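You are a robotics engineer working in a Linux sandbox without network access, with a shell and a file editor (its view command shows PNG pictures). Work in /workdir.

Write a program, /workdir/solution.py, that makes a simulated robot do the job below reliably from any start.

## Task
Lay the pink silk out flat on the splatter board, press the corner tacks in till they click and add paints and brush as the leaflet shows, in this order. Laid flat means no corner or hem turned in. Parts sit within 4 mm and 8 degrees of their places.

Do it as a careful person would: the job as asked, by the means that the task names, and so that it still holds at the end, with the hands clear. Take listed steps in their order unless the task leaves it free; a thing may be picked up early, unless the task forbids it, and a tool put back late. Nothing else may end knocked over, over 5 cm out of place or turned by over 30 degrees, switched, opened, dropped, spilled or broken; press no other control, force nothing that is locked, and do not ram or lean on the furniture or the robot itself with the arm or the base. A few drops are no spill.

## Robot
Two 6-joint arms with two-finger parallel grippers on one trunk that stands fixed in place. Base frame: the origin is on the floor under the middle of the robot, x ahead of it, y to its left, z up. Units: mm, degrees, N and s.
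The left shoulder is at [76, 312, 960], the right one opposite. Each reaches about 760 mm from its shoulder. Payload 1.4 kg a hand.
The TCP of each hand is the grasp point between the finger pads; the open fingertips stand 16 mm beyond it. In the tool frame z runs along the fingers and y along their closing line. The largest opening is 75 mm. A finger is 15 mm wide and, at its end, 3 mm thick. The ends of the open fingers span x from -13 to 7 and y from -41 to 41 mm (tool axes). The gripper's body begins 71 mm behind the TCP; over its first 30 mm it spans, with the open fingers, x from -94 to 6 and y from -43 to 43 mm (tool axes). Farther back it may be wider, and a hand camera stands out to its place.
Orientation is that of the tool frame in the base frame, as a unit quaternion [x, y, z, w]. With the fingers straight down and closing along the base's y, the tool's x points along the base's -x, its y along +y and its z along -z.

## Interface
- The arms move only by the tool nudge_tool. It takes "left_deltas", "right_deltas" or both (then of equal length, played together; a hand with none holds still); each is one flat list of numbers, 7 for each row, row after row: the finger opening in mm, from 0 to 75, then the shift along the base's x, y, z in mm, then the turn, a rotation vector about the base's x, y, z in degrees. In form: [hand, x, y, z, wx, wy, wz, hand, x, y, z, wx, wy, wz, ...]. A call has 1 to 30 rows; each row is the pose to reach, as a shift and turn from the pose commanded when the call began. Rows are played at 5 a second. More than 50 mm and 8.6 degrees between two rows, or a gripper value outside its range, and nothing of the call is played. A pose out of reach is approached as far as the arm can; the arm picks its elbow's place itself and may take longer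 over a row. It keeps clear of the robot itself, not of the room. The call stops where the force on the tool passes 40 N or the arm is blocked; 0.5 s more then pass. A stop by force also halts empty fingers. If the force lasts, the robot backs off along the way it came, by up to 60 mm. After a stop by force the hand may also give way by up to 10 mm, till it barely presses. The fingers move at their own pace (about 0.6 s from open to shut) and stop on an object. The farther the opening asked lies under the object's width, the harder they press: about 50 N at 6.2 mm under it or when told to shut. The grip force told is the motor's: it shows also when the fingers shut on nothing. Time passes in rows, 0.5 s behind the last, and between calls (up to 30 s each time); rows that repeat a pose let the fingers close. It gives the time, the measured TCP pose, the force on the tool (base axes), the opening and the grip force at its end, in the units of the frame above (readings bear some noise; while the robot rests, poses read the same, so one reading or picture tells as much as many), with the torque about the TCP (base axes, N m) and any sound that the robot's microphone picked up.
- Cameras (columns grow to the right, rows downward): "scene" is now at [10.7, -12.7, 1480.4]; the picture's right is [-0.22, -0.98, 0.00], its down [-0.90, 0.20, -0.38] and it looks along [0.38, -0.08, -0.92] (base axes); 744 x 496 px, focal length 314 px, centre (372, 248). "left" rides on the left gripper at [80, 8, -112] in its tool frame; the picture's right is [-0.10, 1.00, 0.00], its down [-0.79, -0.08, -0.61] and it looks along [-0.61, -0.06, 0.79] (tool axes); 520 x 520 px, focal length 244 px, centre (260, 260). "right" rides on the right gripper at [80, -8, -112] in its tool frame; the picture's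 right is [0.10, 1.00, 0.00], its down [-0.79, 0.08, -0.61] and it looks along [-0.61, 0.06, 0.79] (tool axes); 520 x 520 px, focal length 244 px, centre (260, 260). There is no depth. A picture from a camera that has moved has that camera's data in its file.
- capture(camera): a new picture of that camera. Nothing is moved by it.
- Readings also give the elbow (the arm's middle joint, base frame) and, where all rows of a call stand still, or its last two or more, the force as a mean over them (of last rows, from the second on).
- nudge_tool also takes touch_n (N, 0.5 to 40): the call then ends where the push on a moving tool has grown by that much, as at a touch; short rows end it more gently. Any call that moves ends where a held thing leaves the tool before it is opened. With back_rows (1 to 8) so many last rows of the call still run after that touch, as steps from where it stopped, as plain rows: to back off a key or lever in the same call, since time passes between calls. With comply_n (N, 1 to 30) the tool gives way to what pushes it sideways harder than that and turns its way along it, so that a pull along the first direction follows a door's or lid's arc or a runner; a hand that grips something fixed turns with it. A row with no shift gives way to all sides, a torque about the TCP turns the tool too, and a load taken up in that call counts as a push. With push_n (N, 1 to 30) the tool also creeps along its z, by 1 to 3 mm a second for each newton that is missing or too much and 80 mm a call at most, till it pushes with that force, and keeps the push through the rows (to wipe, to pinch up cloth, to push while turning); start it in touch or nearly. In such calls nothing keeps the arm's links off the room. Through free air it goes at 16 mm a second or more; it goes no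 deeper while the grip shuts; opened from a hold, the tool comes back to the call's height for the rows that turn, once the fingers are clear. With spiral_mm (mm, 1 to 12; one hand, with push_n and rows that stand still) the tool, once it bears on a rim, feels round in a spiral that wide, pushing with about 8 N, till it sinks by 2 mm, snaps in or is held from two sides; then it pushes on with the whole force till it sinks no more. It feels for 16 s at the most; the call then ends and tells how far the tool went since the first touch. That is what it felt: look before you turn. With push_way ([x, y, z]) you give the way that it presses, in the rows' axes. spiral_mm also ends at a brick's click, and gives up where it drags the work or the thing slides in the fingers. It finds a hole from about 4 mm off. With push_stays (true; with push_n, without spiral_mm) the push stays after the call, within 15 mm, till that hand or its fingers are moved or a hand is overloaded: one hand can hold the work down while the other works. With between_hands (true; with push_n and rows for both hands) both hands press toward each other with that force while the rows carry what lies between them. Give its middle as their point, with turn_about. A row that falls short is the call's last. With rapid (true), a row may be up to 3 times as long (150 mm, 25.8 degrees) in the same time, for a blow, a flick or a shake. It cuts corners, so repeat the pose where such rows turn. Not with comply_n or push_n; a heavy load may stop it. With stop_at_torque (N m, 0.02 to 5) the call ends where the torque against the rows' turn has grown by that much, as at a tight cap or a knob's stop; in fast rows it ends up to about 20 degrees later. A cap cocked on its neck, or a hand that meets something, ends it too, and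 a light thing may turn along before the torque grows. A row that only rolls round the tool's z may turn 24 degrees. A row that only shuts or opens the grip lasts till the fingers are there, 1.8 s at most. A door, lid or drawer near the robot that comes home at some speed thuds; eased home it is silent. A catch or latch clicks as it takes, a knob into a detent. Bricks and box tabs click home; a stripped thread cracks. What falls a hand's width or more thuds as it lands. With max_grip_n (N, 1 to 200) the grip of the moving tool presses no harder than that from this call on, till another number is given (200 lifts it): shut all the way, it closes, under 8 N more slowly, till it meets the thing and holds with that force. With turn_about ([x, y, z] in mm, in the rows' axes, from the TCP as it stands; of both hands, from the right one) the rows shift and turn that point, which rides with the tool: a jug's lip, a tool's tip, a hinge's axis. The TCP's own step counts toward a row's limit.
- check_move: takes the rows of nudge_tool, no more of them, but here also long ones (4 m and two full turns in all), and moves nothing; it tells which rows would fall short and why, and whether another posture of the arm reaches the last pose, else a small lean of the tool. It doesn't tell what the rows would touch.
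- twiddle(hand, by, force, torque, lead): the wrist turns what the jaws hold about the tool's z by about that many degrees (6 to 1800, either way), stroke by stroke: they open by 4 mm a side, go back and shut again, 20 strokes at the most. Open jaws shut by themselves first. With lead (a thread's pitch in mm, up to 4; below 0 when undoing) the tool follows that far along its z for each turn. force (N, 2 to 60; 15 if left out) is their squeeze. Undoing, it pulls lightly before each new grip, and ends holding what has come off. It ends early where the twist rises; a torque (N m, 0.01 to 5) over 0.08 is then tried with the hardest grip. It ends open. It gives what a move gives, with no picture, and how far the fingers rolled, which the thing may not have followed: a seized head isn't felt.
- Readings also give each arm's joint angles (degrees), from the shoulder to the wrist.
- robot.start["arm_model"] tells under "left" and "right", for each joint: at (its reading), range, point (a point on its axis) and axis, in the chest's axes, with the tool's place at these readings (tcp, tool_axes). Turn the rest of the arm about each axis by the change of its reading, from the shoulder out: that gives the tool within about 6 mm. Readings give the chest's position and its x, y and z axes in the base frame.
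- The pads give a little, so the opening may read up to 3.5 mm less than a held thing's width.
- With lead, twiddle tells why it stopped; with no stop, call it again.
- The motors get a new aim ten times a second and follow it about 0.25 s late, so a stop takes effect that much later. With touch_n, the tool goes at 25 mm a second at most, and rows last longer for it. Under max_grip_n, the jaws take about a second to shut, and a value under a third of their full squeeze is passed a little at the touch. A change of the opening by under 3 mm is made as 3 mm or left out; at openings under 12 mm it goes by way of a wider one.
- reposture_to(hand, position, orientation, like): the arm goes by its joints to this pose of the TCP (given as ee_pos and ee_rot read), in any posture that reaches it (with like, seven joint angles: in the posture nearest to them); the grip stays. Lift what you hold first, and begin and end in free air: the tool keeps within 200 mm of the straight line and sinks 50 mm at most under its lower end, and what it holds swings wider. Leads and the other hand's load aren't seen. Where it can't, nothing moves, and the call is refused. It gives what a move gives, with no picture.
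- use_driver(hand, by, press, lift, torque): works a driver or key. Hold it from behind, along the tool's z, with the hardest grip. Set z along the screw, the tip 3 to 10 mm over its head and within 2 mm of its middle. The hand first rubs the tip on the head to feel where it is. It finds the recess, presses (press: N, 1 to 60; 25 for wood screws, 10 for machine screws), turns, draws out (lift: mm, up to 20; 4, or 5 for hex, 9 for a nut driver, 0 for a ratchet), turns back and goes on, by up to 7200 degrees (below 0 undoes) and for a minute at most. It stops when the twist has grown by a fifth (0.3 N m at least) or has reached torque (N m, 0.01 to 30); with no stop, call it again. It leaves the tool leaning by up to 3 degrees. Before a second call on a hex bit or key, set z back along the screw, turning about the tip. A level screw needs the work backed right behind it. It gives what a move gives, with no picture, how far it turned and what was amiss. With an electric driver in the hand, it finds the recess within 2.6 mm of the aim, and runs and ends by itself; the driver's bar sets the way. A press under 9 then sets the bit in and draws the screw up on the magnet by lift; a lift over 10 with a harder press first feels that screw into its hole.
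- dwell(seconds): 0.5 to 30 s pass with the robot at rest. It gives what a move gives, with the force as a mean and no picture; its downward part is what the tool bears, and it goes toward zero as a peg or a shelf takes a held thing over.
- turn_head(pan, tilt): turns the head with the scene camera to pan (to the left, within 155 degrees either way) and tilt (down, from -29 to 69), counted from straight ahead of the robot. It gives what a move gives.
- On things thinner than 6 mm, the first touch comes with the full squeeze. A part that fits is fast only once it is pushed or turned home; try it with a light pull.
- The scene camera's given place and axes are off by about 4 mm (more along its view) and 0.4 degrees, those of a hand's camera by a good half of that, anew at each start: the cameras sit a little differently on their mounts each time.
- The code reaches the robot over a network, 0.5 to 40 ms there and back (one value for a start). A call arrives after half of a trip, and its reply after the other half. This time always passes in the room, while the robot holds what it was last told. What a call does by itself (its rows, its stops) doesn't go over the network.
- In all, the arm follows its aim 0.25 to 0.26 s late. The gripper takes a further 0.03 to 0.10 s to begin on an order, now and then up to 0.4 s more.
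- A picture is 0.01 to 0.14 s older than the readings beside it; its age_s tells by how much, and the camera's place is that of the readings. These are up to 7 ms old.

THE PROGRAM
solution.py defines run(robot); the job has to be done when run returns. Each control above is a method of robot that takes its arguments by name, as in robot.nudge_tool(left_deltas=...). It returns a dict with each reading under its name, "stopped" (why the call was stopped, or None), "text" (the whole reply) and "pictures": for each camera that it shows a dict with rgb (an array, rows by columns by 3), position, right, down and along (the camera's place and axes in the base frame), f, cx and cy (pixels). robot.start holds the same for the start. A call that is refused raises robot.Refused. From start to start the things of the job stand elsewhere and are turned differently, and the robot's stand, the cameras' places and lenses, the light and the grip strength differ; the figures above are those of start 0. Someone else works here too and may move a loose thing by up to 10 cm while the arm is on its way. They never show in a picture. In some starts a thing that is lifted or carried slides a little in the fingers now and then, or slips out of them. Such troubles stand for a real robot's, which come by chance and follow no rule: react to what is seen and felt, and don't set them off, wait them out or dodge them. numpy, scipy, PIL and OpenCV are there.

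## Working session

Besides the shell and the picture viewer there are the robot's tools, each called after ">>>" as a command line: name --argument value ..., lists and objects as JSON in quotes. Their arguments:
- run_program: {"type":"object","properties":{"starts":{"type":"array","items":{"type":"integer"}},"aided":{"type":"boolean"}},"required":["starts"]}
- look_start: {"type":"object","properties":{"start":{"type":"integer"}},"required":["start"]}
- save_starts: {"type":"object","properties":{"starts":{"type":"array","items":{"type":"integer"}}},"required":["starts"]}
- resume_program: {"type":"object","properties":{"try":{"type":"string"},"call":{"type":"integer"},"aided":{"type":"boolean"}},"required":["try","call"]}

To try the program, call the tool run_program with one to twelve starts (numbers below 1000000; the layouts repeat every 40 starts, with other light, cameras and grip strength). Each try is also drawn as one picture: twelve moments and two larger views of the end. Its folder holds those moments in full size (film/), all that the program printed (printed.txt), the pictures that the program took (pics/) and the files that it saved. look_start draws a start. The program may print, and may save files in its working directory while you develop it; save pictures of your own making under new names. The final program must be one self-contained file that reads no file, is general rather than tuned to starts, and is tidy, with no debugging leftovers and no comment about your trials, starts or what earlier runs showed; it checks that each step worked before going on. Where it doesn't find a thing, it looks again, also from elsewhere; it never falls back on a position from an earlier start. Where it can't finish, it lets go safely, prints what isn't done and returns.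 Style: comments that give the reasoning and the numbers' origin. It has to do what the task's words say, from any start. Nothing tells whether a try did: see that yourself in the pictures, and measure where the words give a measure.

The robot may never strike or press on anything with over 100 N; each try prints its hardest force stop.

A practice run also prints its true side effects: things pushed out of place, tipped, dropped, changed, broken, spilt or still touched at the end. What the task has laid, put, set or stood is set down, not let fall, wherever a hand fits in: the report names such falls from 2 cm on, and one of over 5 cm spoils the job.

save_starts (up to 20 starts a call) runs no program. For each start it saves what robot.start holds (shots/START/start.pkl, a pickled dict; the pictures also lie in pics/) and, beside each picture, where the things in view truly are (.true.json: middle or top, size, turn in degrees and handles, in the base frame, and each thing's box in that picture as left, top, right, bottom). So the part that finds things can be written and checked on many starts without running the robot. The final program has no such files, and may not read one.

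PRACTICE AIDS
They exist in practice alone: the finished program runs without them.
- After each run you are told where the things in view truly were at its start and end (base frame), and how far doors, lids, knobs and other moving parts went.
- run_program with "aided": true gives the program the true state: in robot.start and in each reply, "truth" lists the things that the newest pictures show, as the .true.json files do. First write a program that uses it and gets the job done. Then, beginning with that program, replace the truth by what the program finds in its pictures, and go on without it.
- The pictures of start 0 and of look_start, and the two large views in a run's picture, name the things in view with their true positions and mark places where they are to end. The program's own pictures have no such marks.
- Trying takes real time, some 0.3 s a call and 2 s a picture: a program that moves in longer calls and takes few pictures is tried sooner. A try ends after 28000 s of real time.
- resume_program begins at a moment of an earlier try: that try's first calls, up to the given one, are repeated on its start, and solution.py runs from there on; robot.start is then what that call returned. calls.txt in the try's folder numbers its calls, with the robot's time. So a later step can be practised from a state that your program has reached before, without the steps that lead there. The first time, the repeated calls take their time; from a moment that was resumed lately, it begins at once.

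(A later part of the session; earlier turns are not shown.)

```bash
cd /workdir; cat dev/src/50_room.py
```

```text
# ---------------------------------------------------------------- the room

# Joint angles at which an arm waits: drawn in, high, and swung out of the head camera's way.
PARKED = {"left": vec(55, 0, 100, 75, 0, 0), "right": vec(-55, 0, 100, 75, 0, 0)}
# From this far up a hand comes down on a part; it clears the 40 mm pots, and the camera sees the whole part.
HOVER = 50.0
# The fingers open this much wider than what they take.
GAPE = 19.0
# The leaflet stands 265 mm high on the table.
LEAFLET_TOP = 250.0
# The middle of what the hand leaves free in its camera's picture, in tool axes.
CLEAR_SIGHT = unit(vec(-0.25, 0, 1))
# What setting a part down and taking it again costs, on the scale of Room.costs, where an easy pose has 2.
REGRIP = 6.0
# The joint limits and the balls that stand for the hand have this margin (degrees, mm), to be used as a last resort.
MARGIN = 3.0
# How far each part sinks into its seat before it bears on it. A tack then goes 1 mm more as it clicks.
SEAT_DEPTH = {TACK: 10.5, POT: 10.5, BRUSH: 29.5}


def joint_line(a, b):
    """Rows from a to b in joint space, eased at both ends and short enough for nudge_tool with friction added."""
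    p, R = forward(np.linspace(a, b, 21))
    count = int(20 * max(norm(np.diff(p, axis=0)).max() / 38, norm(rotvec(R[1:] @ inverse(R[:-1]))).max() / 6.3)) + 1
    return a + np.outer(np.r_[np.arange(0.5, count), count] / count, b - a)


def grasps(part):
    """Ways to hold the part, as its poses in the tool frame, each with a cost.

    Leaning forward is cheaper than back, as the part then shows in front of the camera.
    """
    for height, depth, _, leans, cost in part.shape.holds:
        for lean in leans:
            axis = -vec(sin(lean), 0, cos(lean))
            yield part.at(depth * UP - height * axis, axis), cost + abs(lean - 10) / 40 + (lean < 0)


def holding(held, place, spins):
    """Hand poses, spun about the part's axis, that put the held part in this place."""
    R = frame_about(place.axis) @ rot("z", spins) @ frame_about(held.axis).T
    return place.foot - R @ held.foot, R


def nearest_hold(held, place, R):
    """Of those poses, the one that is turned least from R."""
    axis = R @ held.axis
    R = turn(unit(np.cross(axis, place.axis)) * angle_between(axis, place.axis)) @ R
    return place.foot - R @ held.foot, R


class Room:
    """What stands where, and how the arms get about among it."""

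    def __init__(self, arms):
        self.arms = arms
        middle, axes = sum(arm.base for arm in arms) / 2, arms[0].axes
        # The plate that both arms stand on, as the head's and the hands' cameras show it.
        self.plate = Solid(middle + axes @ (-60, 0, -130), (160, 428, 40), axes)
        self.fixtures = [Solid((0, 0, TABLE - 500), (2000, 2000, 500)),
                         Solid((0, (STRIP_END - BOARD_HALF) / 2, -50), (BOARD_HALF, (STRIP_END + BOARD_HALF) / 2, 50))]
        self.holder = Solid(HOLDER - HOLDER_HALF * UP, [HOLDER_HALF] * 3)
        self.block, self.rest, self.loose, self.placed = [], [], [], []
        self.bare = self.to_leaflet = None
        self.tried = []

    def chart(self, views):
        """Find the bare table, the leaflet and the tack block."""
        likeness, seen = WORK_AREA.layers(views, "table")
        on_table = WORK_AREA.points[..., 2] == TABLE
        bare = (blur((likeness * seen).max(0), 1) > 0.5) & on_table
        self.bare = WORK_AREA.depth(bare)
        # Behind the board, whatever hides a patch of table wider than two pots counts as the leaflet.
        hidden = grow(shrink(~bare & (WORK_AREA.points[..., 0] > BOARD_HALF + 15), 13), 14)
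        leaflet = np.any(blobs(hidden, 1500) + [~on_table & bare], 0)
        self.to_leaflet = cv2.distanceTransform(np.uint8(~leaflet), cv2.DIST_L2, 5).clip(0, 200) * WORK_AREA.step
        wood = shrink((WORK_AREA.votes(views, "wood", 18) > 0.4) & on_table, 2)
        for patch in blobs(wood, 400)[:1]:
            corners = WORK_AREA.place(cv2.boxPoints(cv2.minAreaRect(np.float32(pixels_of(grow(patch, 2))))))
            sides = np.diff(corners[:3, :2], axis=0)
            self.block = [Solid((*corners.mean(0)[:2], TABLE), (*norm(sides) / 2, 18), rot("z", bearing(sides[0])))]

    def note_rest(self, brush):
        """A brush that lies well off the table is on its rest, whose notches hold it 33 and 117 mm from its end."""
        if not self.rest and brush.centre[2] > ground(brush.centre) + 10:
            axes = rot("z", bearing(brush.axis))
            self.rest = [Solid((*(brush.foot + along * brush.axis)[:2], TABLE), half, axes)
                         for along, half in ((33, (6, 15, 15)), (117, (6, 15, 15)), (75, (50, 16, 4)))]

    def other(self, arm):
        return self.arms[arm is self.arms[0]]

    def mask(self, view, own=None):
        """Tell the view what the robot itself hides, and what else may stand before a part."""
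        uv = np.dstack(np.indices(view.free.shape)[::-1])
        top = self.plate.corners()[:, 2].max()
        hidden = (self.plate.distance(view.on_level(uv, top)) < 6) & (view.p[2] > top)
        rays = np.float32(view.rays(uv))
        for arm in self.arms:
            if arm is not own:
                (centres,), radii = arm.balls(arm.q[None], arm.width)
                for offset, radius in zip(np.float32(centres - view.p), radii + 2):
                    hidden |= rays @ offset > np.sqrt(max(offset @ offset - radius ** 2, 0))
        view.free[hidden] = 0
        view.solids = self.fixtures + [self.holder] + self.block

    def clearance(self, arm, q, opening, ignore=None, held=None, alone=False):
        """At n joint readings: mm left to the table and board, and mm left to everything else.

        With `alone`, the other arm is left out, as it will make way.
        """
        centres, radii = arm.balls(q, opening)
        if held:
            p, R = arm.pose(q)
            along = held.foot + np.outer(np.linspace(0.1, 0.9, 7) * held.shape.length, held.axis)
            centres = np.concatenate([centres, p[:, None] + along @ inverse(R)], 1)
            radii = np.r_[radii, [held.shape.radius] * len(along)]
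        below = np.min([(solid.distance(centres) - radii).min(1) for solid in self.fixtures], 0)
        pixels = np.clip(WORK_AREA.pixel(centres), 0, vec(*self.to_leaflet.shape[::-1]) - 1)
        gaps = [np.maximum(sample(self.to_leaflet, pixels), centres[..., 2] - LEAFLET_TOP)]
        middle = centres.mean((0, 1))
        extent = norm(centres - middle).max() + 100
        parts = [part.solid() for part in self.loose + self.placed if part is not ignore]
        gaps += [solid.distance(centres) for solid in [self.plate, self.holder] + self.block + self.rest + parts
                 if solid.distance(middle) < extent]
        other = self.other(arm)
        (others,), sizes = other.balls(other.q[None], other.width)
        # Every fourth ball of its fingers is enough with 15 mm added.
        gaps += [norm(centres - centre) - size - 15 for k, (centre, size) in enumerate(zip(others, sizes))
                 if not alone and (size > 20 or k % 4 == 0) and norm(centre - middle) < extent]
        return below, np.minimum((np.min(gaps, 0) - radii).min(1), arm.guard_gap(q, opening))

    def route(self, arm, goal, ignore=None):
        """Joint rows to the goal: straight if that is clear, else by the shortest detour that is."""
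        def vias(q):
            p, R = arm.pose(q)
            drawn_in = np.r_[q[0], PARKED[arm.name][1:5], q[5]]
            shifted = arm.joints(p + np.array([(0, 0, 50), (0, 0, 120), (70, 0, 40), (-70, 0, 40)]), R[None])
            return [q, *shifted[joint_room(shifted) > 0], *(q + share * (drawn_in - q) for share in (0.25, 0.5, 1))]

        def gap(path):
            return np.min(self.clearance(arm, path, max(arm.width, arm.opening), ignore, arm.held))

        # Moving fast, the hand strays by up to 10 mm; where an end of the way is tighter, that has to do.
        enough, best = min(18.0, gap(np.array([arm.q, goal])) - 2), (-np.inf, None)
        ways = [np.array([arm.q, a, b, goal]) for a in vias(arm.q) for b in vias(goal)]
        for way in sorted(ways, key=lambda way: norm(np.diff(way, axis=0)).sum()):
            path = np.vstack([joint_line(a, b) for a, b in zip(way, way[1:]) if norm(a - b) > 0] + [goal])
            best = max(best, (gap(path), path), key=lambda entry: entry[0])
            if best[0] >= enough:
                break
        if best[0] < min(enough, 5):
            raise Trouble(f"no clear way for the {arm.name} arm")
        return best[1]

    def costs(self, arm, p, R, opening, ignore=None):
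        """How awkward each hand pose is, with the way down to it; infinite if it can't be had."""
        q = arm.joints(p + away(R) * vec(0, HOVER / 2, HOVER)[:, None, None], R)
        room = joint_room(q).min(0)
        cost, fits = np.full(len(p), np.inf), room > -MARGIN
        if fits.any():
            q = q[:, fits]
            gaps = np.reshape(self.clearance(arm, q.reshape(-1, 6), opening, ignore, alone=True), (2, 3, -1)).min(1)
            left = np.vstack([room[fits], gaps]).T
            tight = ((12, 6, 30) / (np.maximum(left, 0) + (2, 2, 1))).sum(1) + 40 * np.maximum(1 - left.min(1), 0)
            twist = (q[0, :, 4] / 60) ** 2 + (q[0, :, 5] / 110) ** 2
            cost[fits] = np.where(left.min(1) > -MARGIN, tight + twist, np.inf)
        return cost

    def best_pose(self, arm, held, place, ignore=None, ask=False):
        """The least awkward hand pose that has the held part in this place: cost, position, axes.

        With `ask` the hand is about to go there.
        """
        p, R = holding(held, place, np.arange(0, 360, 5 if ask else 10))
        cost = self.costs(arm, p, R, held.girth + GAPE, ignore)
        # The robot's guard is known only to within 5 mm, so it has the last word.
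        while ask and cost.min() < np.inf and not arm.allowed(p[cost.argmin()], R[cost.argmin()]):
            cost[cost.argmin()] = np.inf
        return cost.min(), p[cost.argmin()], R[cost.argmin()]

    def stopovers(self, part, arm):
        """Places where this arm could set the part down on its way, to change hands or grip."""
        spots = WORK_AREA.points[::4, ::4].reshape(-1, 3)
        # With its fingers straight down, a hand reaches the table from about 200 to 490 mm off its arm's base.
        spots = spots[abs(norm((spots - arm.base)[:, :2]) - 345) < 145]

        def roomiest(axis, count):
            place = part.resting(0 * UP, axis, TABLE)
            along = np.linspace(-0.5, 0.5, 9)
            points = spots[:, None] + np.outer(along * part.shape.length, axis)
            free = np.min([sample(self.bare, WORK_AREA.pixel(points))] +
                          [other.solid().distance(points + 20 * UP) for other in self.loose], 0) - part.shape.radius
            # Its middle needs room for the fingers, its ends only for themselves.
            free = np.where(free.min(1) > 5, (free + 60 * abs(along)).min(1), 0)
            for _ in range(count):
                if free.max() > 12:
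                    spot = spots[free.argmax()]
                    free[norm(spots - spot) < 70] = 0
                    yield place.at(place.foot + (*spot[:2], 0), axis)

        if part.shape is POT:
            return list(roomiest(UP, 8))
        if part.shape is BRUSH:
            return [place for way in range(0, 360, 30) for place in roomiest(heading(way), 2)]
        # A tack stands safely in an empty hole or leans on the table. One that has fallen over may
        # only get as far up as 55 degrees, from where it tips back onto its pin.
        holes = [part.at(hole - SEAT_DEPTH[TACK] * UP) for hole in HOLES.values()
                 if all(norm(hole - other.centre) > 45 for other in self.loose + self.placed)]
        tilt = TACK_TILTS[0] if part.axis[2] > 0.5 else 55
        return holes + [place for way in range(0, 360, 60)
                        for place in roomiest(sin(tilt) * heading(way) + cos(tilt) * UP, 3)]

    def plan(self, part, goal):
        """The least awkward way to get the part to the goal: its cost, and arm, grasp and end of its first leg."""
        def failures(arm, held):
            """What has been tried on this part in vain costs more each time, so that the next go is another."""
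            return sum(2 + 6 * (angle_between(held.axis, grasp.axis) < 17) for hand, grasp, centre in self.tried
                       if hand is arm and norm(centre - part.centre) < 25)

        arms, holds, handy = zip(*[(arm, held, (cost + failures(arm, held)) / 2)
                                   for arm in self.arms for held, cost in grasps(part)])

        def rate(place, so_far, lift=0.0):
            place = place.at(place.foot + lift * UP, place.axis)
            return np.array([cost + self.best_pose(arm, held, place, part)[0] if cost < np.inf else cost
                             for arm, held, cost in zip(arms, holds, so_far)])

        take, put = rate(part, handy), rate(goal, handy)
        options = [(take + put, goal)]
        for stop in self.stopovers(part, arms[take.argmin()]) if (take + put).min() > 3 * REGRIP else []:
            # Leaning fingers meet the table just before the thin brush does, which is near enough to let it go.
            first = rate(stop, take, 2.5 * (part.shape is BRUSH))
            if first.min() < np.inf:
                # Where the goal is still out of reach from there, a further stopover may lead on.
                options.append((first + REGRIP + min(rate(stop, put).min(), 200), stop))
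        costs, place = min(options, key=lambda option: option[0].min())
        return costs.min(), arms[costs.argmin()], holds[costs.argmin()], place

    def viewpoints(self, arm, aim, distance, yaw=0, lean=10, roll=0):
        """Joint angles from which the hand's camera sees the aim; first those about as far off and turned as wished."""
        toward = bearing(aim - arm.base)
        choices = grid(np.arange(-90, 91, 15) + toward, np.arange(-34, 76, 8), np.arange(-60, 61, 30) + roll,
                       (0, 80, 160))
        R, farther = tool(*choices.T[:3]), choices[:, 3]
        sight = apply(R, CLEAR_SIGHT)
        q = arm.joints(aim - R @ arm.mount - (distance + farther)[:, None] * sight, R)
        cost = norm(rotvec(R @ tool(toward + yaw, lean, roll).T)) + 100 / (abs(joint_room(q)) + 1) + farther / 6
        # A line of sight that grazes the robot's plate loses the near side of the table behind it.
        passing = self.plate.distance(aim - vec(110, 130, 150)[:, None, None] * sight).min(0)
        cost += 1.5 * np.maximum(70 - passing, 0)
        q = q[np.argsort(cost)]
        q = q[joint_room(q) > 2][:600]
        # Looking needs no tight spots.
        return q[np.min(self.clearance(arm, q, WIDE_OPEN), 0) > 35] if len(q) else q
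```

```bash
cd /workdir; for k in 48 69; do dev/o "031_start$k" 220 | awk '/found/{f=1} f' | grep -v 'seated\|before pick\|held <' | grep -v 'found <[a-z]* pot\|found <brush' | head -50; echo ======; done
```

```text
[260 389s] found <tack [-46. 253.2 -2.8] tilt 40@90 q0.97 err [0. 0.2 0.2] t41>
[260 389s] found <tack [83.1 517. -1.4] tilt 1@125 q0.96 err [2.1 0. -0.4] t0>
[260 389s] found <tack [7.6 396.3 0.4] tilt 1@-154 q0.95 err [0.6 -0.7 1.4] t0>
[260 389s] found <tack [-172.1 405.2 -5.1] tilt 35@174 q0.91 err [0.9 0.2 -1.1] t36>
[264 405s] examined 2 <tack [82.2 516.9 0.9] tilt 0@-152 q0.99 err [1.2 -0.1 1.9] t0> [-0.9 -0.2 2.2]
[264 405s] plan 3.24 left 40.0 [131. -95. 9.] [0. 0. 1.]
[274 414s] gripped 15.4 [0.2 -0.1 0.2] <tack [83. 516.3 1.4] tilt 2@-152 q0.96 err [2. -0.7 1.4] t1>
[292 434s] down [-0.5 0.5 -0.2] [0.5 -1.9 3.4] <tack [130.4 -94.5 8.7] tilt 0@-30 q0.00 err [-0.6 -0.5 -1.3] t3>
 [294] None heard: snap
[294 436s] pressed 12 [-1.2 -0.1 13.4] True <tack [130.1 -94.9 1.9] tilt 0@21 q0.00 err [-0.9 0.1 -6.1] t0>
[305 456s] examined 2 <tack [8.2 396.6 -0.5] tilt 1@-170 q1.00 err [1.2 -0.4 0.5] t0> [0.6 0.3 -0.9]
[305 456s] plan 3.13 left 10.0 [-131. -95. 9.] [0. 0. 1.]
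[316 466s] gripped 15.6 [-1.3 0.6 -0.8] <tack [8.2 396.7 -0.5] tilt 1@-177 q0.95 err [1.2 -0.3 -0.5] t0>
[333 486s] down [-0.6 1. -0.5] [-1.2 2.3 1.7] <tack [-131.6 -94. 8.5] tilt 0@-29 q0.00 err [-0.6 1. -0.5] t1>
 [336] None heard: snap
[336 489s] pressed 15 [1.5 -2.2 15.7] True <tack [-132. -93.9 5.1] tilt 0@-27 q0.00 err [-1. 1.1 -2.9] t1>
[347 507s] examined 2 <tack [-46.3 252.9 -3. ] tilt 40@90 q0.91 err [-0.3 -0.1 -0. ] t41> [-0.3 -0.2 -0.3]
[347 507s] plan 4.7 left 15.0 [131. 95. 9.] [0. 0. 1.]
[362 522s] gripped 15.4 [-0.9 -0. -1. ] <tack [-45.6 252.7 -2.9] tilt 41@91 q0.97 err [0.4 -0.3 0.1] t40>
[382 542s] down [-0.6 0.2 -0.5] [-1.3 0.2 1.3] <tack [130.4 95.2 8.5] tilt 0@97 q0.00 err [-0.6 -0.8 -0.5] t1>
 [385] None heard: snap
[385 546s] pressed 15 [0.4 0.1 14.9] True <tack [130. 95.5 3.1] tilt 0@62 q0.00 err [-1. 0.5 -4.9] t1>
[396 563s] examined 2 <tack [-173.3 405.4 -4.3] tilt 35@174 q0.97 err [-0.3 0.4 -0.3] t36> [-1.2 0.2 0.8]
[396 563s] plan 7.86 left -45.0 [-131. 95. 9.] [0. 0. 1.]
[407 574s] gripped 15.6 [1.1 0.1 1. ] <tack [-172.7 405.5 -4. ] tilt 35@174 q0.91 err [0.3 0.5 0. ] t36>
[426 594s] down [1.1 -0.4 -0.8] [0.5 0.8 3.8] <tack [-129.7 94.5 8.2] tilt 1@165 q0.00 err [1.3 -0.5 -0.8] t1>
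[434 603s] pressed 30 [-2.3 -0.6 31.1] False <tack [-128.7 96.4 1.3] tilt 2@-157 q0.00 err [2.3 0.4 -7.7] t0>
[438 608s] TROUBLE the tack is not home in its seat
[463 650s] found <tack [-131.1 95.5 8.4] tilt 1@-60 q0.83 err [-0.1 0.5 -0.6] t0>
[467 666s] examined 2 <tack [-130.9 95.6 9.4] tilt 1@63 q0.92 err [0.1 0.6 0.4] t0> [0.2 0.1 1. ]
[467 666s] plan 2.65 right 15.0 [131. -95. 9.] [0. 0. 1.]
[482 686s] gripped 15.2 [-0.3 -0.9 -0.6] <tack [-131.4 94.6 9.8] tilt 1@-112 q0.83 err [-0.4 -0.4 -0.2] t2>
[506 717s] stir 0.0 5.42 <tack [118.4 -98.6 14.3] tilt 2@18 q0.00 err [8.4 1.4 -5.7] t25>
[508 722s] stir 0.0 5.62 <tack [118.7 -98.4 14.5] tilt 2@17 q0.00 err [8.7 1.6 -5.5] t25>
 [518] stopped in row 1 (right hand): the force on the tool passed its limit at 40 N (the readings are from after the stop); the commanded pose is now the measured one stopped in row 1 (right hand): the force on the tool
[518 736s] TROUBLE the right arm was stopped
 [522] None right hand out of reach, approached as far as the arm can: row 14 (row 14: the arm would meet the other arm; short by 31.0 mm and 4.0 degrees)
 [523] None right hand out of reach, approached as far as the arm can: row 1 (row 1: the arm would meet the other arm; short by 14.0 mm and 1.0 degrees)
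 [527] None heard: thud, thud, thud
[543 782s] found <tack [-131.2 -94.7 7.6] tilt 1@92 q0.96 err [-0.2 0.3 -0.4] t0>
[543 782s] found <tack [121.7 -92.5 17.2] tilt 1@154 q0.60 err [-9.3 2.5 9.2] t0>
[548 808s] examined 2 <tack [131. -94.9 7.7] tilt 0@178 q0.91 err [0. 0.1 -0.3] t0> [9.3 -2.4 -9.6]
[548 808s] plan 2.05 right 25.0 [131. -95. 9.] [0. 0. 1.]
[559 818s] gripped 14.8 [-1.6 0.1 0.1] <tack [130.4 -95.1 8.3] tilt 1@-154 q0.60 err [-0.6 -0.1 0.3] t0>
 [561] None heard: pop
[580 838s] down [-1.1 0.4 -0.4] [1.2 0.2 3.2] <tack [129.8 -94.6 8.6] tilt 0@9 q0.00 err [-1.2 0.4 -0.4] t1>
 [582] None heard: snap
[582 840s] pressed 12 [-1.8 -0.2 13.8] True <tack [128.4 -95. 5.3] tilt 0@25 q0.00 err [-2.6 -0. -2.7] t1>
[593 857s] examined 2 <tack [110.4 -89.5 14.9] tilt 1@-115 q0.51 err [-20.6 5.5 6.9] t0> [241.6 5.2 7.3]
[593 857s] TROUBLE the tack is no longer where it was
======
[153 233s] found <tack [5.9 366.1 0.3] tilt 0@121 q0.92 err [-0.1 0.1 1.3] t0>
[153 233s] found <tack [-134.3 485. 0.6] tilt 4@-179 q0.95 err [-0.3 0. 1.6] t0>
[153 233s] found <tack [-107.3 254.8 -3.3] tilt 37@90 q0.89 err [0.7 -0.2 -0.3] t38>
[153 233s] found <tack [-0.1 284.4 0.3] tilt 1@-19 q0.87 err [-0.1 0.4 1.3] t0>
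[157 247s] examined 2 <tack [6. 366. -0.2] tilt 1@174 q0.91 err [0. 0. 0.8] t0> [0.1 -0.1 -0.5]
[157 247s] plan 2.86 right 35.0 [131. -95. 9.] [0. 0. 1.]
[163 260s] TROUBLE the tack is no longer where it was
[188 302s] found <tack [-107.5 254.6 -3.6] tilt 38@90 q0.96 err [0.5 -0.4 -0.6] t38>
[188 302s] found <tack [-0.2 284.4 -0.4] tilt 1@94 q0.91 err [-0.2 0.4 0.6] t0>
[188 302s] found <tack [-134.3 484.9 -0.9] tilt 0@-79 q0.90 err [-0.3 -0.1 0.1] t0>
[188 302s] found <tack [66.3 394.9 -22.4] tilt 10@-173 q0.71 err [4.3 -0.1 0.6] t0>
[192 320s] examined 2 <tack [-0.1 284.2 -0.2] tilt 0@159 q0.92 err [-0.1 0.2 0.8] t0> [0. -0.3 0.2]
[192 320s] plan 2.63 right 25.0 [131. -95. 9.] [0. 0. 1.]
[208 340s] gripped 15.7 [-0.4 -2. 0.8] <tack [0.3 284.9 -0.5] tilt 0@-110 q0.91 err [0.3 0.9 -0.5] t2>
[227 361s] down [0.1 -0.4 -0.2] [-0.4 -0.3 2. ] <tack [131. -95.4 8.8] tilt 0@8 q0.00 err [0. -0.4 -0.2] t1>
 [230] None heard: snap
[230 365s] pressed 15 [-2.4 -1.5 16. ] True <tack [129.7 -95.8 5. ] tilt 1@20 q0.00 err [-1.3 -0.8 -3. ] t1>
[241 384s] examined 2 <tack [-135.4 484.7 -0.6] tilt 7@163 q0.89 err [-1.4 -0.3 0.4] t0> [-1.1 -0.3 0.3]
[241 384s] plan 7.68 left -25.0 [-131. -95. 9.] [0. 0. 1.]
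[252 394s] gripped 15.3 [0. 0.9 0.4] <tack [-134.4 485.3 -0.4] tilt 6@160 q0.90 err [-0.4 -0.7 0.6] t2>
[272 416s] down [-0.4 0.1 1. ] [0.5 -0.9 3.5] <tack [-131.4 -94.8 10. ] tilt 0@-103 q0.00 err [-1.4 -0.8 0. ] t5>
 [274] None heard: snap
[274 418s] pressed 12 [-0.6 1.2 12. ] True <tack [-131.4 -93.9 5.2] tilt 1@-105 q0.00 err [-1.4 1.1 -2.8] t4>
[285 439s] examined 2 <tack [-107.6 254.7 -3.3] tilt 37@91 q0.94 err [0.4 -0.3 -0.3] t38> [-0. 0.1 0.4]
[285 439s] plan 5.77 right 45.0 [131. 95. 9.] [0. 0. 1.]
[299 459s] gripped 15.7 [1.1 0.8 0.8] <tack [-107.2 254.6 -2.8] tilt 37@89 q0.96 err [-0.2 -0.4 0.2] t39>
[319 479s] down [0. -0.3 -0.9] [-0.1 -0.4 3.6] <tack [131. 94.7 8.1] tilt 0@51 q0.00 err [0. -0.3 -0.9] t1>
 [322] None heard: snap
[322 482s] pressed 15 [-5.4 -3.4 17.7] True <tack [128.7 92.6 2.4] tilt 1@48 q0.00 err [-2.3 -2.4 -5.6] t1>
[333 499s] examined 2 <tack [23.2 382. -22.1] tilt 4@113 q0.98 err [1.2 -1. 0.9] t0> [-43.1 -13. 0.3]
[333 499s] TROUBLE the tack is no longer where it was
[357 534s] found <tack [16.8 379.1 -21.8] tilt 9@-158 q0.83 err [2.8 1.1 1.2] t0>
[361 546s] examined 2 <tack [11.8 377.1 -22.9] tilt 2@77 q0.92 err [0.8 -0.9 0.1] t0> [-5. -2. -1.]
[361 546s] plan 5.22 left 0.0 [-131. 95. 9.] [0. 0. 1.]
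 [373] stopped in row 1 (left hand): the force on the tool passed its limit at 267 N (the readings are from after the stop); the commanded pose is now the measured one stopped in row 1 (left hand): the force on the tool 
[373 559s] TROUBLE the tack is stuck in the table
[397 594s] found <tack [19.6 385.6 -3.3] tilt 36@158 q0.90 err [-0.4 -0.4 0.7] t35>
[401 606s] examined 2 <tack [19.6 385.6 -2.9] tilt 35@159 q0.94 err [-0.4 -0.4 1.1] t35> [0.1 -0. 0.4]
[401 606s] plan 8.09 left -20.0 [-131. 95. 9.] [0. 0. 1.]
[412 617s] gripped 15.9 [-0.6 0.6 -0.1] <tack [19.4 385.7 -2.7] tilt 35@158 q0.90 err [-0.6 0.7 1.3] t35>
[432 638s] down [0.6 -0.3 -0.1] [0.1 -0.9 1.8] <tack [-130.4 94.7 8.9] tilt 0@-145 q0.00 err [0.6 -0.3 -0.1] t1>
 [437] None heard: snap
[437 644s] pressed 21 [0.4 -1.1 17.2] True <tack [-130. 94.5 4.9] tilt 0@-92 q0.00 err [1. -0.5 -3.1] t0>
[448 662s] examined 2 <red pot [170. 392.8 0.8] tilt 1@176 q0.79 err [-1. -0.2 0.8] t0> [-0.7 0.2 0.9]
[448 662s] plan 4.06 left 10.0 [55. 198. 9.5] [0. 0. 1.]
[461 673s] gripped 35.1 [1.5 -0.4 1.9] <red pot [171.1 392.3 0.2] tilt 1@-146 q0.80 err [-0.9 0.3 -0.8] t0>
[480 690s] stir 5.25 3.56 <red pot [52.9 199.6 18.3] tilt 0@-38 q0.00 err [0.9 -0.4 -0.7] t2>
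[482 695s] stir 5.25 3.28 <red pot [53. 199.4 18. ] tilt 1@-36 q0.00 err [0. -0.6 -1. ] t3>
[485 701s] stir 0.0 8.33 <red pot [53.3 199.1 17.8] tilt 1@-58 q0.00 err [0.3 0.1 -1.2] t2>
[487 706s] stir 0.0 8.06 <red pot [53.2 199.1 17.6] tilt 1@-51 q0.00 err [0.2 0.1 -1.4] t2>
======
```

```bash
cd /workdir; cat dev/src/30_parts.py; cat dev/rec.py | head -120
```

```text
# ---------------------------------------------------------- the small parts
# Tacks, pots and brush are all turned shapes. A part's place is that of its
# foot (the pin's point, the pot's bottom, the handle's end) with its axis.

class Shape:
    """Convex pieces, each a list of (radius, height) circles; `label` spans heights of another colour.

    The fingers always close across the axis. Each hold gives the height at which they do, how far past the TCP
    that point sits, the width there, the angles that they may make with the axis, and how poor a hold it is.
    """

    def __init__(self, pieces, length, holds, label=(0, 0)):
        circle = heading(np.arange(0, 360, 12))
        self.pieces = [np.vstack([r * circle + z * UP for r, z in piece]) for piece in pieces]
        self.points = np.vstack(self.pieces + [0 * UP])
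        self.radius, self.length, self.holds, self.label = self.points[:, 0].max(), length, holds, label


ANY_LEAN = range(-135, 136, 5)
# A tack is held by its head, at angles that keep its disc off the fingers; by the disc only to set it up.
TACK = Shape([[(18.7, 13.3), (18.7, 14.9), (7, 18.5)], [(6.2, 17), (6.2, 35)], [(8.3, 35.3), (8.3, 39.2)]], 39,
             [(37, 6, 16.6, range(-70, 116, 5), 0), (14, 9, 37.4, ANY_LEAN[::2], 15)])
TACK_TILTS = (35, 113)
POT = Shape([[(17.5, 0.5), (18, 40)]], 40, [(29, 4, 36, ANY_LEAN, 0), (31, 11, 36, ANY_LEAN, 0.7)], label=(5, 27))
# The brush is held between the notches of its rest, at angles that keep its ends off the palm.
BRUSH = Shape([[(5, 0), (6, 2), (6, 112), (4.7, 136)]], 162,
              [(height, 12, 12, [lean for lean in ANY_LEAN if abs(lean) > 40], 0) for height in (60, 75, 90)],
              label=(108, 140))


class Part:
    def __init__(self, shape, colour, foot, axis=UP):
        self.shape, self.colour, self.foot, self.axis = shape, colour, foot, axis
        self.quality = 0.0

    @property
    def name(self):
        return {TACK: "tack", POT: self.colour + " pot", BRUSH: "brush"}[self.shape]

    @property
    def centre(self):
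        return self.foot + self.axis * self.shape.length / 2

    @property
    def stuck(self):
        return self.foot[2] < TABLE - 8

    @property
    def girth(self):
        """For a part in the tool frame: its width between the fingers."""
        return min(self.shape.holds, key=lambda hold: norm(self.foot + hold[0] * self.axis - hold[1] * UP))[2]

    def at(self, foot, axis=UP):
        return Part(self.shape, self.colour, foot, axis)

    def moved(self, p, R):
        """From a frame with this pose into the outer one."""
        return self.at(p + R @ self.foot, R @ self.axis)

    def seen_from(self, p, R):
        return self.at((self.foot - p) @ R, self.axis @ R)

    def resting(self, centre, axis, level):
        """With its middle over this place and its lowest point on this level."""
        foot = centre - axis * self.shape.length / 2
        return self.at(vec(*foot[:2], level - (self.shape.points @ frame_about(axis)[2]).min()), axis)

    def solid(self):
        return Solid(self.centre, (self.shape.radius, self.shape.radius, self.shape.length / 2),
                     frame_about(self.axis), turned=True)

    def contour(self, view):
        """Points along the silhouette about 2 pixels apart, and their outward normals in the picture."""
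        pieces = [self.foot + piece @ frame_about(self.axis).T for piece in self.shape.pieces]
        pieces = [piece for piece in pieces if piece[:, 2].max() > TABLE] or pieces
        hulls, points, normals, owners = [], [], [], []
        for k, piece in enumerate(pieces):
            uv = np.clip(view.project(piece), -2e3, 2e3)
            order = cv2.convexHull(uv.astype(np.float32), returnPoints=False)[:, 0]
            after = np.roll(order, -1)
            edge = uv[after] - uv[order]
            normal = unit(edge[:, ::-1] * (1, -1))
            hulls.append((normal, (normal * uv[order]).sum(1)))
            run = np.r_[0, np.cumsum(norm(edge))]
            count = int(np.clip(run[-1] / 2, 12, 150))
            share, i = np.modf(np.interp((np.arange(count) + 0.5) * run[-1] / count, run, np.arange(len(run))))
            i = np.minimum(i.astype(int), len(order) - 1)
            points.append(piece[order[i]] + share[:, None] * (piece[after[i]] - piece[order[i]]))
            normals.append(normal[i])
            owners += [k] * count
        points, normals = np.vstack(points), np.vstack(normals)
        uv, height = view.project(points), (points - self.foot) @ self.axis
        keep = ((height <= self.shape.label[0]) | (height >= self.shape.label[1])) & ~view.screened(points)
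        for k, (normal, offset) in enumerate(hulls):
            keep &= (np.array(owners) == k) | ((uv @ normal.T - offset).max(1) > 0.5)
        return points[keep], normals[keep]

    def edges(self, view, reach):
        """Seek the silhouette within `reach` pixels: points, normals, offsets and how plain the edge is, 0 to 1."""
        points, normal = self.contour(view)
        steps = np.arange(-reach - 2, reach + 2.01, 0.5)
        path = view.project(points)[:, None] + steps[:, None] * normal[:, None]
        if not len(path):
            return points, normal, steps[:0], steps[:0]
        own, colour, free = (sample(image, path) for image in (view.likeness(self.colour), view.smooth, view.free))
        # The colour test picks the edge; the steepest change of colour places it, as that needs no threshold.
        plain = np.maximum(own[:, :-8] - own[:, 8:], 0)
        if self.shape is BRUSH and self.axis[2] > 0.5:
            # Upright, the handle is in shade, before a wall or leaflet as pale as itself; any contrast has to do.
            plain = np.maximum(plain, 0.4 * ramp(norm(colour[:, :-8] - colour[:, 8:]), 5, 30))
        plain = plain * (np.minimum(free[:, :-8], free[:, 8:]) > 0.99)
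        slope = norm(colour[:, 5:-3] - colour[:, 3:-5])
        steps, rows = steps[4:-4], np.arange(len(path))
        k = np.clip((np.minimum(plain, 0.5) * slope * (1 - 0.4 * (steps / reach) ** 2)).argmax(1), 1, len(steps) - 2)
        a, b, c = (slope[rows, k + d] for d in (-1, 0, 1))
        offset = steps[k] + 0.5 * np.clip(0.5 * (a - c) / np.minimum(a - 2 * b + c, -1e-6), -1, 1)
        seen = free[:, len(steps) // 2:][:, :9].min(1) > 0.99
        return points[seen], normal[seen], offset[seen], plain[rows, k][seen]

    def fit(self, views, sure, tilt, reaches=(8, 5, 3, 2)):
        """The part fitted to its silhouettes. `sure` (mm) and `tilt` (degrees) tell how far off this guess may be.

        Blur swells or shrinks a silhouette by up to a pixel, so each view has that as a further unknown.
        The result's quality is the share of the silhouette that shows where it should.
        """
        part, change = self.at(self.foot, self.axis), np.zeros(6 + len(views))
        prior = np.diag(np.r_[np.broadcast_to(sure, 3), np.broadcast_to(tilt, 3), [0.5] * len(views)] ** -2.0)
        for reach in reaches:
            J, miss, plain = [], [], []
            for view, swell in zip(views, np.eye(len(views))):
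                points, normal, offset, strength = part.edges(view, reach)
                nudged = view.project(points + 0.01 * np.eye(3)[:, None])
                slope = ((nudged - view.project(points)) * normal).sum(-1).T * 100
                J.append(np.hstack([slope, np.radians(np.cross(points - part.centre, slope)),
                                    np.tile(swell, (len(points), 1))]))
                miss, plain = np.r_[miss, offset], np.r_[plain, strength]
            if len(miss) < 12:
                break
            J, step = np.vstack(J), 0 * change
            for _ in range(5):
                weight = ramp(plain, 0.15, 0.5) / (1 + ((miss - J @ step) * 4 / reach) ** 2)
                step = np.linalg.solve(J.T * weight @ J + prior, J.T @ (weight * miss) - prior @ change)
            change[:6] += step[:6]
            axis = turn(step[3:6]) @ part.axis
            part = self.at(part.centre + step[:3] - axis * self.shape.length / 2, axis)
            part.quality = np.mean((plain > 0.3) & (abs(miss - J @ step) < 1))
        return part

    def fit_at_rest(self, views, sure, reaches=(8, 5, 3, 2)):
        """The same for a part that rests on something: only a tack has much choice in its height and slant."""
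        height, slant = (4, 8) if self.shape is TACK else (1.5, 0.5)
        return self.fit(views, (sure, sure, height), (slant, slant, 3 if self.shape is BRUSH else 20), reaches)

    def fit_anyhow(self, views):
        """The best fit from all the ways in which a tack or a pot can lie about here."""
        # A tack stands on its pin, leans on pin and disc, or lies on disc and head; a pot stands or lies.
        poses = [(UP, 0)] + [(sin(tilt) * heading(way) + cos(tilt) * UP, 0)
                             for tilt in (TACK_TILTS if self.shape is TACK else (90,)) for way in range(0, 360, 60)]
        # A tack may also be stuck in the table up to its neck. Of equal fits, the plainer pose wins.
        poses += [(UP, 22)] * (self.shape is TACK)
        tries = [self.resting(self.centre, axis, ground(self.centre) - sunk).fit_at_rest(views, 15, (8, 5, 2))
                 for axis, sunk in poses]
        best = max(tries, key=lambda part: part.quality + 0.1 * part.axis[2] - 0.2 * part.stuck)
        return best.fit_at_rest(views, 5, (3, 2, 2))


class Chart:
    """A map of the table and the board as seen from above."""

    def __init__(self, xs, ys, step):
        self.origin, self.step = vec(xs[0], ys[0]), step
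        xs, ys = np.arange(*xs, step), np.arange(*ys, step)
        self.points = grid(xs, ys, [0]).reshape(len(xs), len(ys), 3)
        self.points[..., 2] = ground(self.points)

    def place(self, pixel):
        xy = self.origin + self.step * np.asarray(pixel, float)[..., ::-1]
        return np.concatenate([xy, ground(xy)[..., None]], -1)

    def pixel(self, place):
        return ((place[..., :2] - self.origin) / self.step)[..., ::-1]

    def layers(self, views, material, height=0.0):
        """For each view: how much each place at this height looks like the material, and whether it shows."""
        pixels = [view.project(self.points + height * UP) for view in views]
        return (np.array([sample(view.likeness(material), uv) for view, uv in zip(views, pixels)]),
                np.array([sample(view.free, uv) > 0.99 for view, uv in zip(views, pixels)]))

    def votes(self, views, material, height):
        """How well the views agree on the material. What is really at another height, they see at different places."""
        likeness, seen = self.layers(views, material, height)
        return ((likeness * seen).sum(0) / (seen.sum(0) + 0.3)).astype(np.float32)

    def depth(self, mask):
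        """How many mm each place lies inside the mask."""
        return cv2.distanceTransform(np.pad(mask, 1).astype(np.uint8), cv2.DIST_L2, 5)[1:-1, 1:-1] * self.step


# Where parts are sought: the board, and the table from its near edge to beside the leaflet.
WORK_AREA = Chart((-228, 400), (-300, 620), 3.0)
# Good fits reach a quality of 0.7 to 1; those to things that only look alike stay under this.
PLAIN = 0.45


def find_brush(views):
    """Scores and poses of white bars, as long as the handle, that lie on a darker ground."""
    guesses = []
    offsets = grid(np.arange(-27, 28), np.arange(-27, 28), [0]).reshape(55, 55, 3) * WORK_AREA.step
    for height in (6, 14):  # on the table, on its rest
        votes = WORK_AREA.votes(views, "white", height)
        for way in range(0, 180, 6):
            along, across, _ = np.moveaxis(offsets @ rot("z", way), 2, 0)
            bars = [(abs(along) < 60) & (abs(across - side) < 5) for side in (0, -15, 15)]
            middle, *flanks = (cv2.filter2D(votes, -1, np.float32(bar / bar.sum())) for bar in bars)
            _, peak, _, pixel = cv2.minMaxLoc(middle - np.maximum(*flanks))
            guesses.append((peak, WORK_AREA.place(pixel) + height * UP, heading(way)))
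    found = []
    for peak, middle, way in sorted(guesses, key=lambda guess: -guess[0])[:3]:
        for axis in (way, -way):
            brush = Part(BRUSH, "white", middle - 60 * axis, axis).fit_at_rest(views, 12, (8, 8, 5, 3, 2))
            # The dark bristles tell which end is which.
            bristles = brush.foot + np.outer(np.arange(140, 151, 2), brush.axis)
            light = [np.mean(sample(view.smooth, view.project(bristles)) / view.gain)
                     for view in views if view.sees(bristles).all()]
            if peak > 0.25 and light and np.median(light) < 125:
                found.append((peak + brush.quality - np.median(light) / 100, brush))
    return found


def find_parts(views, shape, colour):
    """All parts of this kind that show, the plainest first."""
    if shape is BRUSH:
        found = find_brush(views)
    else:
        heights = (15, 24) if shape is TACK else (22, 36)
        votes = sum(WORK_AREA.votes(views, colour, height) for height in heights) / 2
        # Less their surroundings, spots of a part's size stand out from wide patches.
        votes, found = blur(votes, 3) - blur(votes, 9), []
        for _ in range(7 if shape is TACK else 4):
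            _, peak, _, pixel = cv2.minMaxLoc(votes)
            if peak < (0.13 if shape is TACK else 0.2):
                break
            cv2.circle(votes, pixel, 10, 0, -1)
            part = Part(shape, colour, WORK_AREA.place(pixel)).fit_anyhow(views)
            found.append((peak + part.quality, part))
    kept = []
    for _, part in sorted(found, key=lambda entry: -entry[0]):
        if part.quality > PLAIN and all(norm(part.centre - other.centre) > 20 for other in kept):
            kept.append(part)
    return kept[:len(HOLES) if shape is TACK else 1]


"""Recorder for practice runs: wraps the robot, logs to out.txt, pickles views."""
import sys,pickle,time,traceback,numpy as np
np.set_printoptions(precision=1,suppress=True,linewidth=200)
import sol
class Rec:
    def __init__(s,robot):
        s._r=robot;s.start=robot.start;s.Refused=robot.Refused;s.n=0;s.truth=robot.start.get('truth');s.f=open('replies.pkl','wb');s.t=0
        pickle.dump((0,'start',{},robot.start),s.f)
    def __getattr__(s,name):
        def f(**kw):
            s.n+=1
            r=getattr(s._r,name)(**kw);s.truth=r.get('truth',s.truth);s.t=r.get('t',s.t)
            pickle.dump((s.n,name,kw,r),s.f);s.f.flush()
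            if name!='check_move':
                odd=[l for l in r['text'].split('\n') if not l.startswith(('stops so far','t:','left_','right_','chest','head','taken','left joints','right joints'))]
                if odd or r['stopped']: print(f'  [{s.n}]',r['stopped'],'|'.join(odd)[:260])
            return r
        return f
def tsilk():
    s=[t for t in R.truth or [] if t['name']=='pink silk']
    return f"T{(np.array(s[0]['own_corners'])-R.B).round().astype(int).tolist()} {s[0]['lies_open']} top{s[0]['top_z']-760:.0f}".replace(', ',' ') if s else ''
def fmt(x):
    if isinstance(x,sol.Assembly):snap(x);return ''
    if isinstance(x,sol.Silk):
        m=x.miss
        if m<15:return f"lack {x.lacks[:2]} short {x.shortfalls.ravel()} miss {m:.1f} "+tsilk()
        return f'lack {x.lacks[:2].round()} '+tsilk()
    if isinstance(x,sol.Part):
        s=f'<{x.name} {x.centre} tilt {sol.angle_between(x.axis,sol.UP):.0f}@{sol.bearing(x.axis):.0f} q{x.quality:.2f}'
        T=[t for t in R.truth or [] if x.name.split()[-1]==t['name'].split()[-1] and (x.shape is not sol.POT or x.colour in t['name'])]
        if T:
            t=min(T,key=lambda t:sol.norm(t['centre']-R.B-x.centre));s+=f" err {x.centre-(t['centre']-R.B)} t{t['tilt']}"
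        return s+'>'
    return round(float(x),2) if isinstance(x,(float,np.floating)) else x
def start(robot):
    global R
    sys.stdout=open('out.txt','w',buffering=1);R=Rec(robot)
    import os
    R.k=int(os.getcwd().split('start')[-1].split('_')[0]);R.B=LAY[R.k%40][0]
    sol.log=lambda *a:print(f'[{R.n} {R.t:.0f}s]',*[fmt(x) for x in a])
    init=sol.Robot.__init__
    def ini(s,r):init(s,r);R.rob=s
    sol.Robot.__init__=ini
    def show(t,*arms):
        for a in arms:R.capture(camera=a.name)
        R.capture(camera='scene');sol.log(t,tsilk(),*[a.force for a in arms])
    sol.show=show
    ov=sol.Robot.overview
    def o(s):
        v=ov(s);v.n=R.n;pickle.dump(dict(n=R.n,cam='scene',p=v.p,R=v.R,free=np.packbits(v.free>0),gain=v.gain,truth=R.truth),vf);vf.flush();return v
    sol.Robot.overview=o
    vf=open('views.pkl','wb');look=sol.Arm.look
    def lk(s,*a,**k):
        n=len(s.sightings);v=look(s,*a,**k);v.n=R.n
        pickle.dump(dict(n=R.n,cam=s.name,p=v.p,R=v.R,free=np.packbits(v.free>0),tcp=s.pose(),width=s.width,board=len(s.sightings)>n,local=s.local,gain=v.gain,held=s.held and (s.held.foot,s.held.axis),truth=R.truth),vf);vf.flush();return v
    sol.Arm.look=lk
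    return R
sol.Shape.__reduce__=lambda s:{id(sol.TACK):'TACK',id(sol.POT):'POT',id(sol.BRUSH):'BRUSH'}[id(s)]
sol.Link.__getstate__=lambda s:dict(s.__dict__,robot=None)
def snap(o):
    pickle.dump(o,open(f'snap{R.n}.pkl','wb'))
def restore(run,n,robot=None):
    o=pickle.load(open(f'/workdir/runs/{run}/snap{n}.pkl','rb'))
    if robot:o.robot.link.robot=robot;robot.n=n
    return o
def load(f):
    f=open(f,'rb');o=[]
    while 1:
        try:o.append(pickle.load(f))
        except Exception: return o
def views(d):
    rep={r[0]:r[3] for r in load(d+'/replies.pkl')};o={}
    for x in load(d+'/views.pkl'):
        v=sol.View(rep[x['n']]['pictures'][x['cam']],x['p'],x['R']);v.free=np.unpackbits(x['free'])[:v.free.size].reshape(v.free.shape).astype('f4');v.x=x;v.gain=x.get('gain',v.gain);v.n=x['n'];v.solids=solids(int(d.split('start')[-1].split('_')[0]));o[x['n']]=v
    return o
def old():
    o={}
    for k,(rgb,f,c,p,R,free,b) in pickle.load(open('/workdir/dev/old_views.pkl','rb')).items():
        v=sol.View(dict(rgb=rgb,f=f,cx=c[0],cy=c[1]),p,R);v.free=np.unpackbits(free)[:v.free.size].reshape(v.free.shape).astype('f4');v.board=b;o[k]=v
    return o
LAY=pickle.load(open('/workdir/dev/layouts.pkl','rb'))
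def zoom(v,c,mm=35,px=380):
    """virtual camera looking at c, up is up; returns View"""
    import cv2
    z=sol.unit(c-v.p);x=sol.unit(np.cross(z,sol.UP));d=sol.norm(c-v.p)
    w=sol.View(dict(rgb=np.zeros((px,px,3),'u1'),f=px/2/mm*d,cx=px/2,cy=px/2),v.p,np.column_stack([x,np.cross(z,x),z]))
    uv=v.project(w.p+100*w.rays(sol.grid(range(px),range(px))[:,::-1])).reshape(px,px,2).astype('f4')
    w.rgb=cv2.remap(v.rgb,uv[...,0],uv[...,1],cv2.INTER_CUBIC);return w
def sheet(name,ims,cols):
    import cv2
    h=max(i.shape[0] for i in ims);w=max(i.shape[1] for i in ims);m=np.zeros(((len(ims)+cols-1)//cols*h,min(cols,len(ims))*w,3),'u1')
    for k,i in enumerate(ims):m[k//cols*h:k//cols*h+i.shape[0],k%cols*w:k%cols*w+i.shape[1]]=i
    cv2.imwrite(f'/workdir/v/{name}.png',m[...,::-1])
def scenes(ks=range(40)):
    SV=pickle.load(open('/workdir/dev/scene_poses.pkl','rb'))
    for k in ks:
        v=sol.View(pickle.load(open(f'/workdir/shots/{k}/start.pkl','rb'))['pictures']['scene'],*SV[k][:2]);v.balance(None);v.solids=solids(k);yield k,v
def draw(v,part,mm=35,px=200,text=''):
    import cv2
    w=zoom(v,part.centre,mm,px)
    for u in w.project(part.contour(v)[0]):cv2.circle(w.rgb,tuple(np.round(u).astype(int)),0 if px<250 else 1,(255,0,255),-1)
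    cv2.putText(w.rgb,text,(3,12),0,.4,(255,0,0));return w.rgb

def solids(k):
    B,T=LAY[k%40];t=[t for t in T if 'block' in t['name']][0];S=sol.Solid
    return [S((0,0,-520),(2000,2000,500)),S((0,42.6,-50),(154.8,197.4,50)),S((119,198,15),[15]*3),S(t['centre']-B,(55,55,9),sol.rot('z',t['yaw']))]
```

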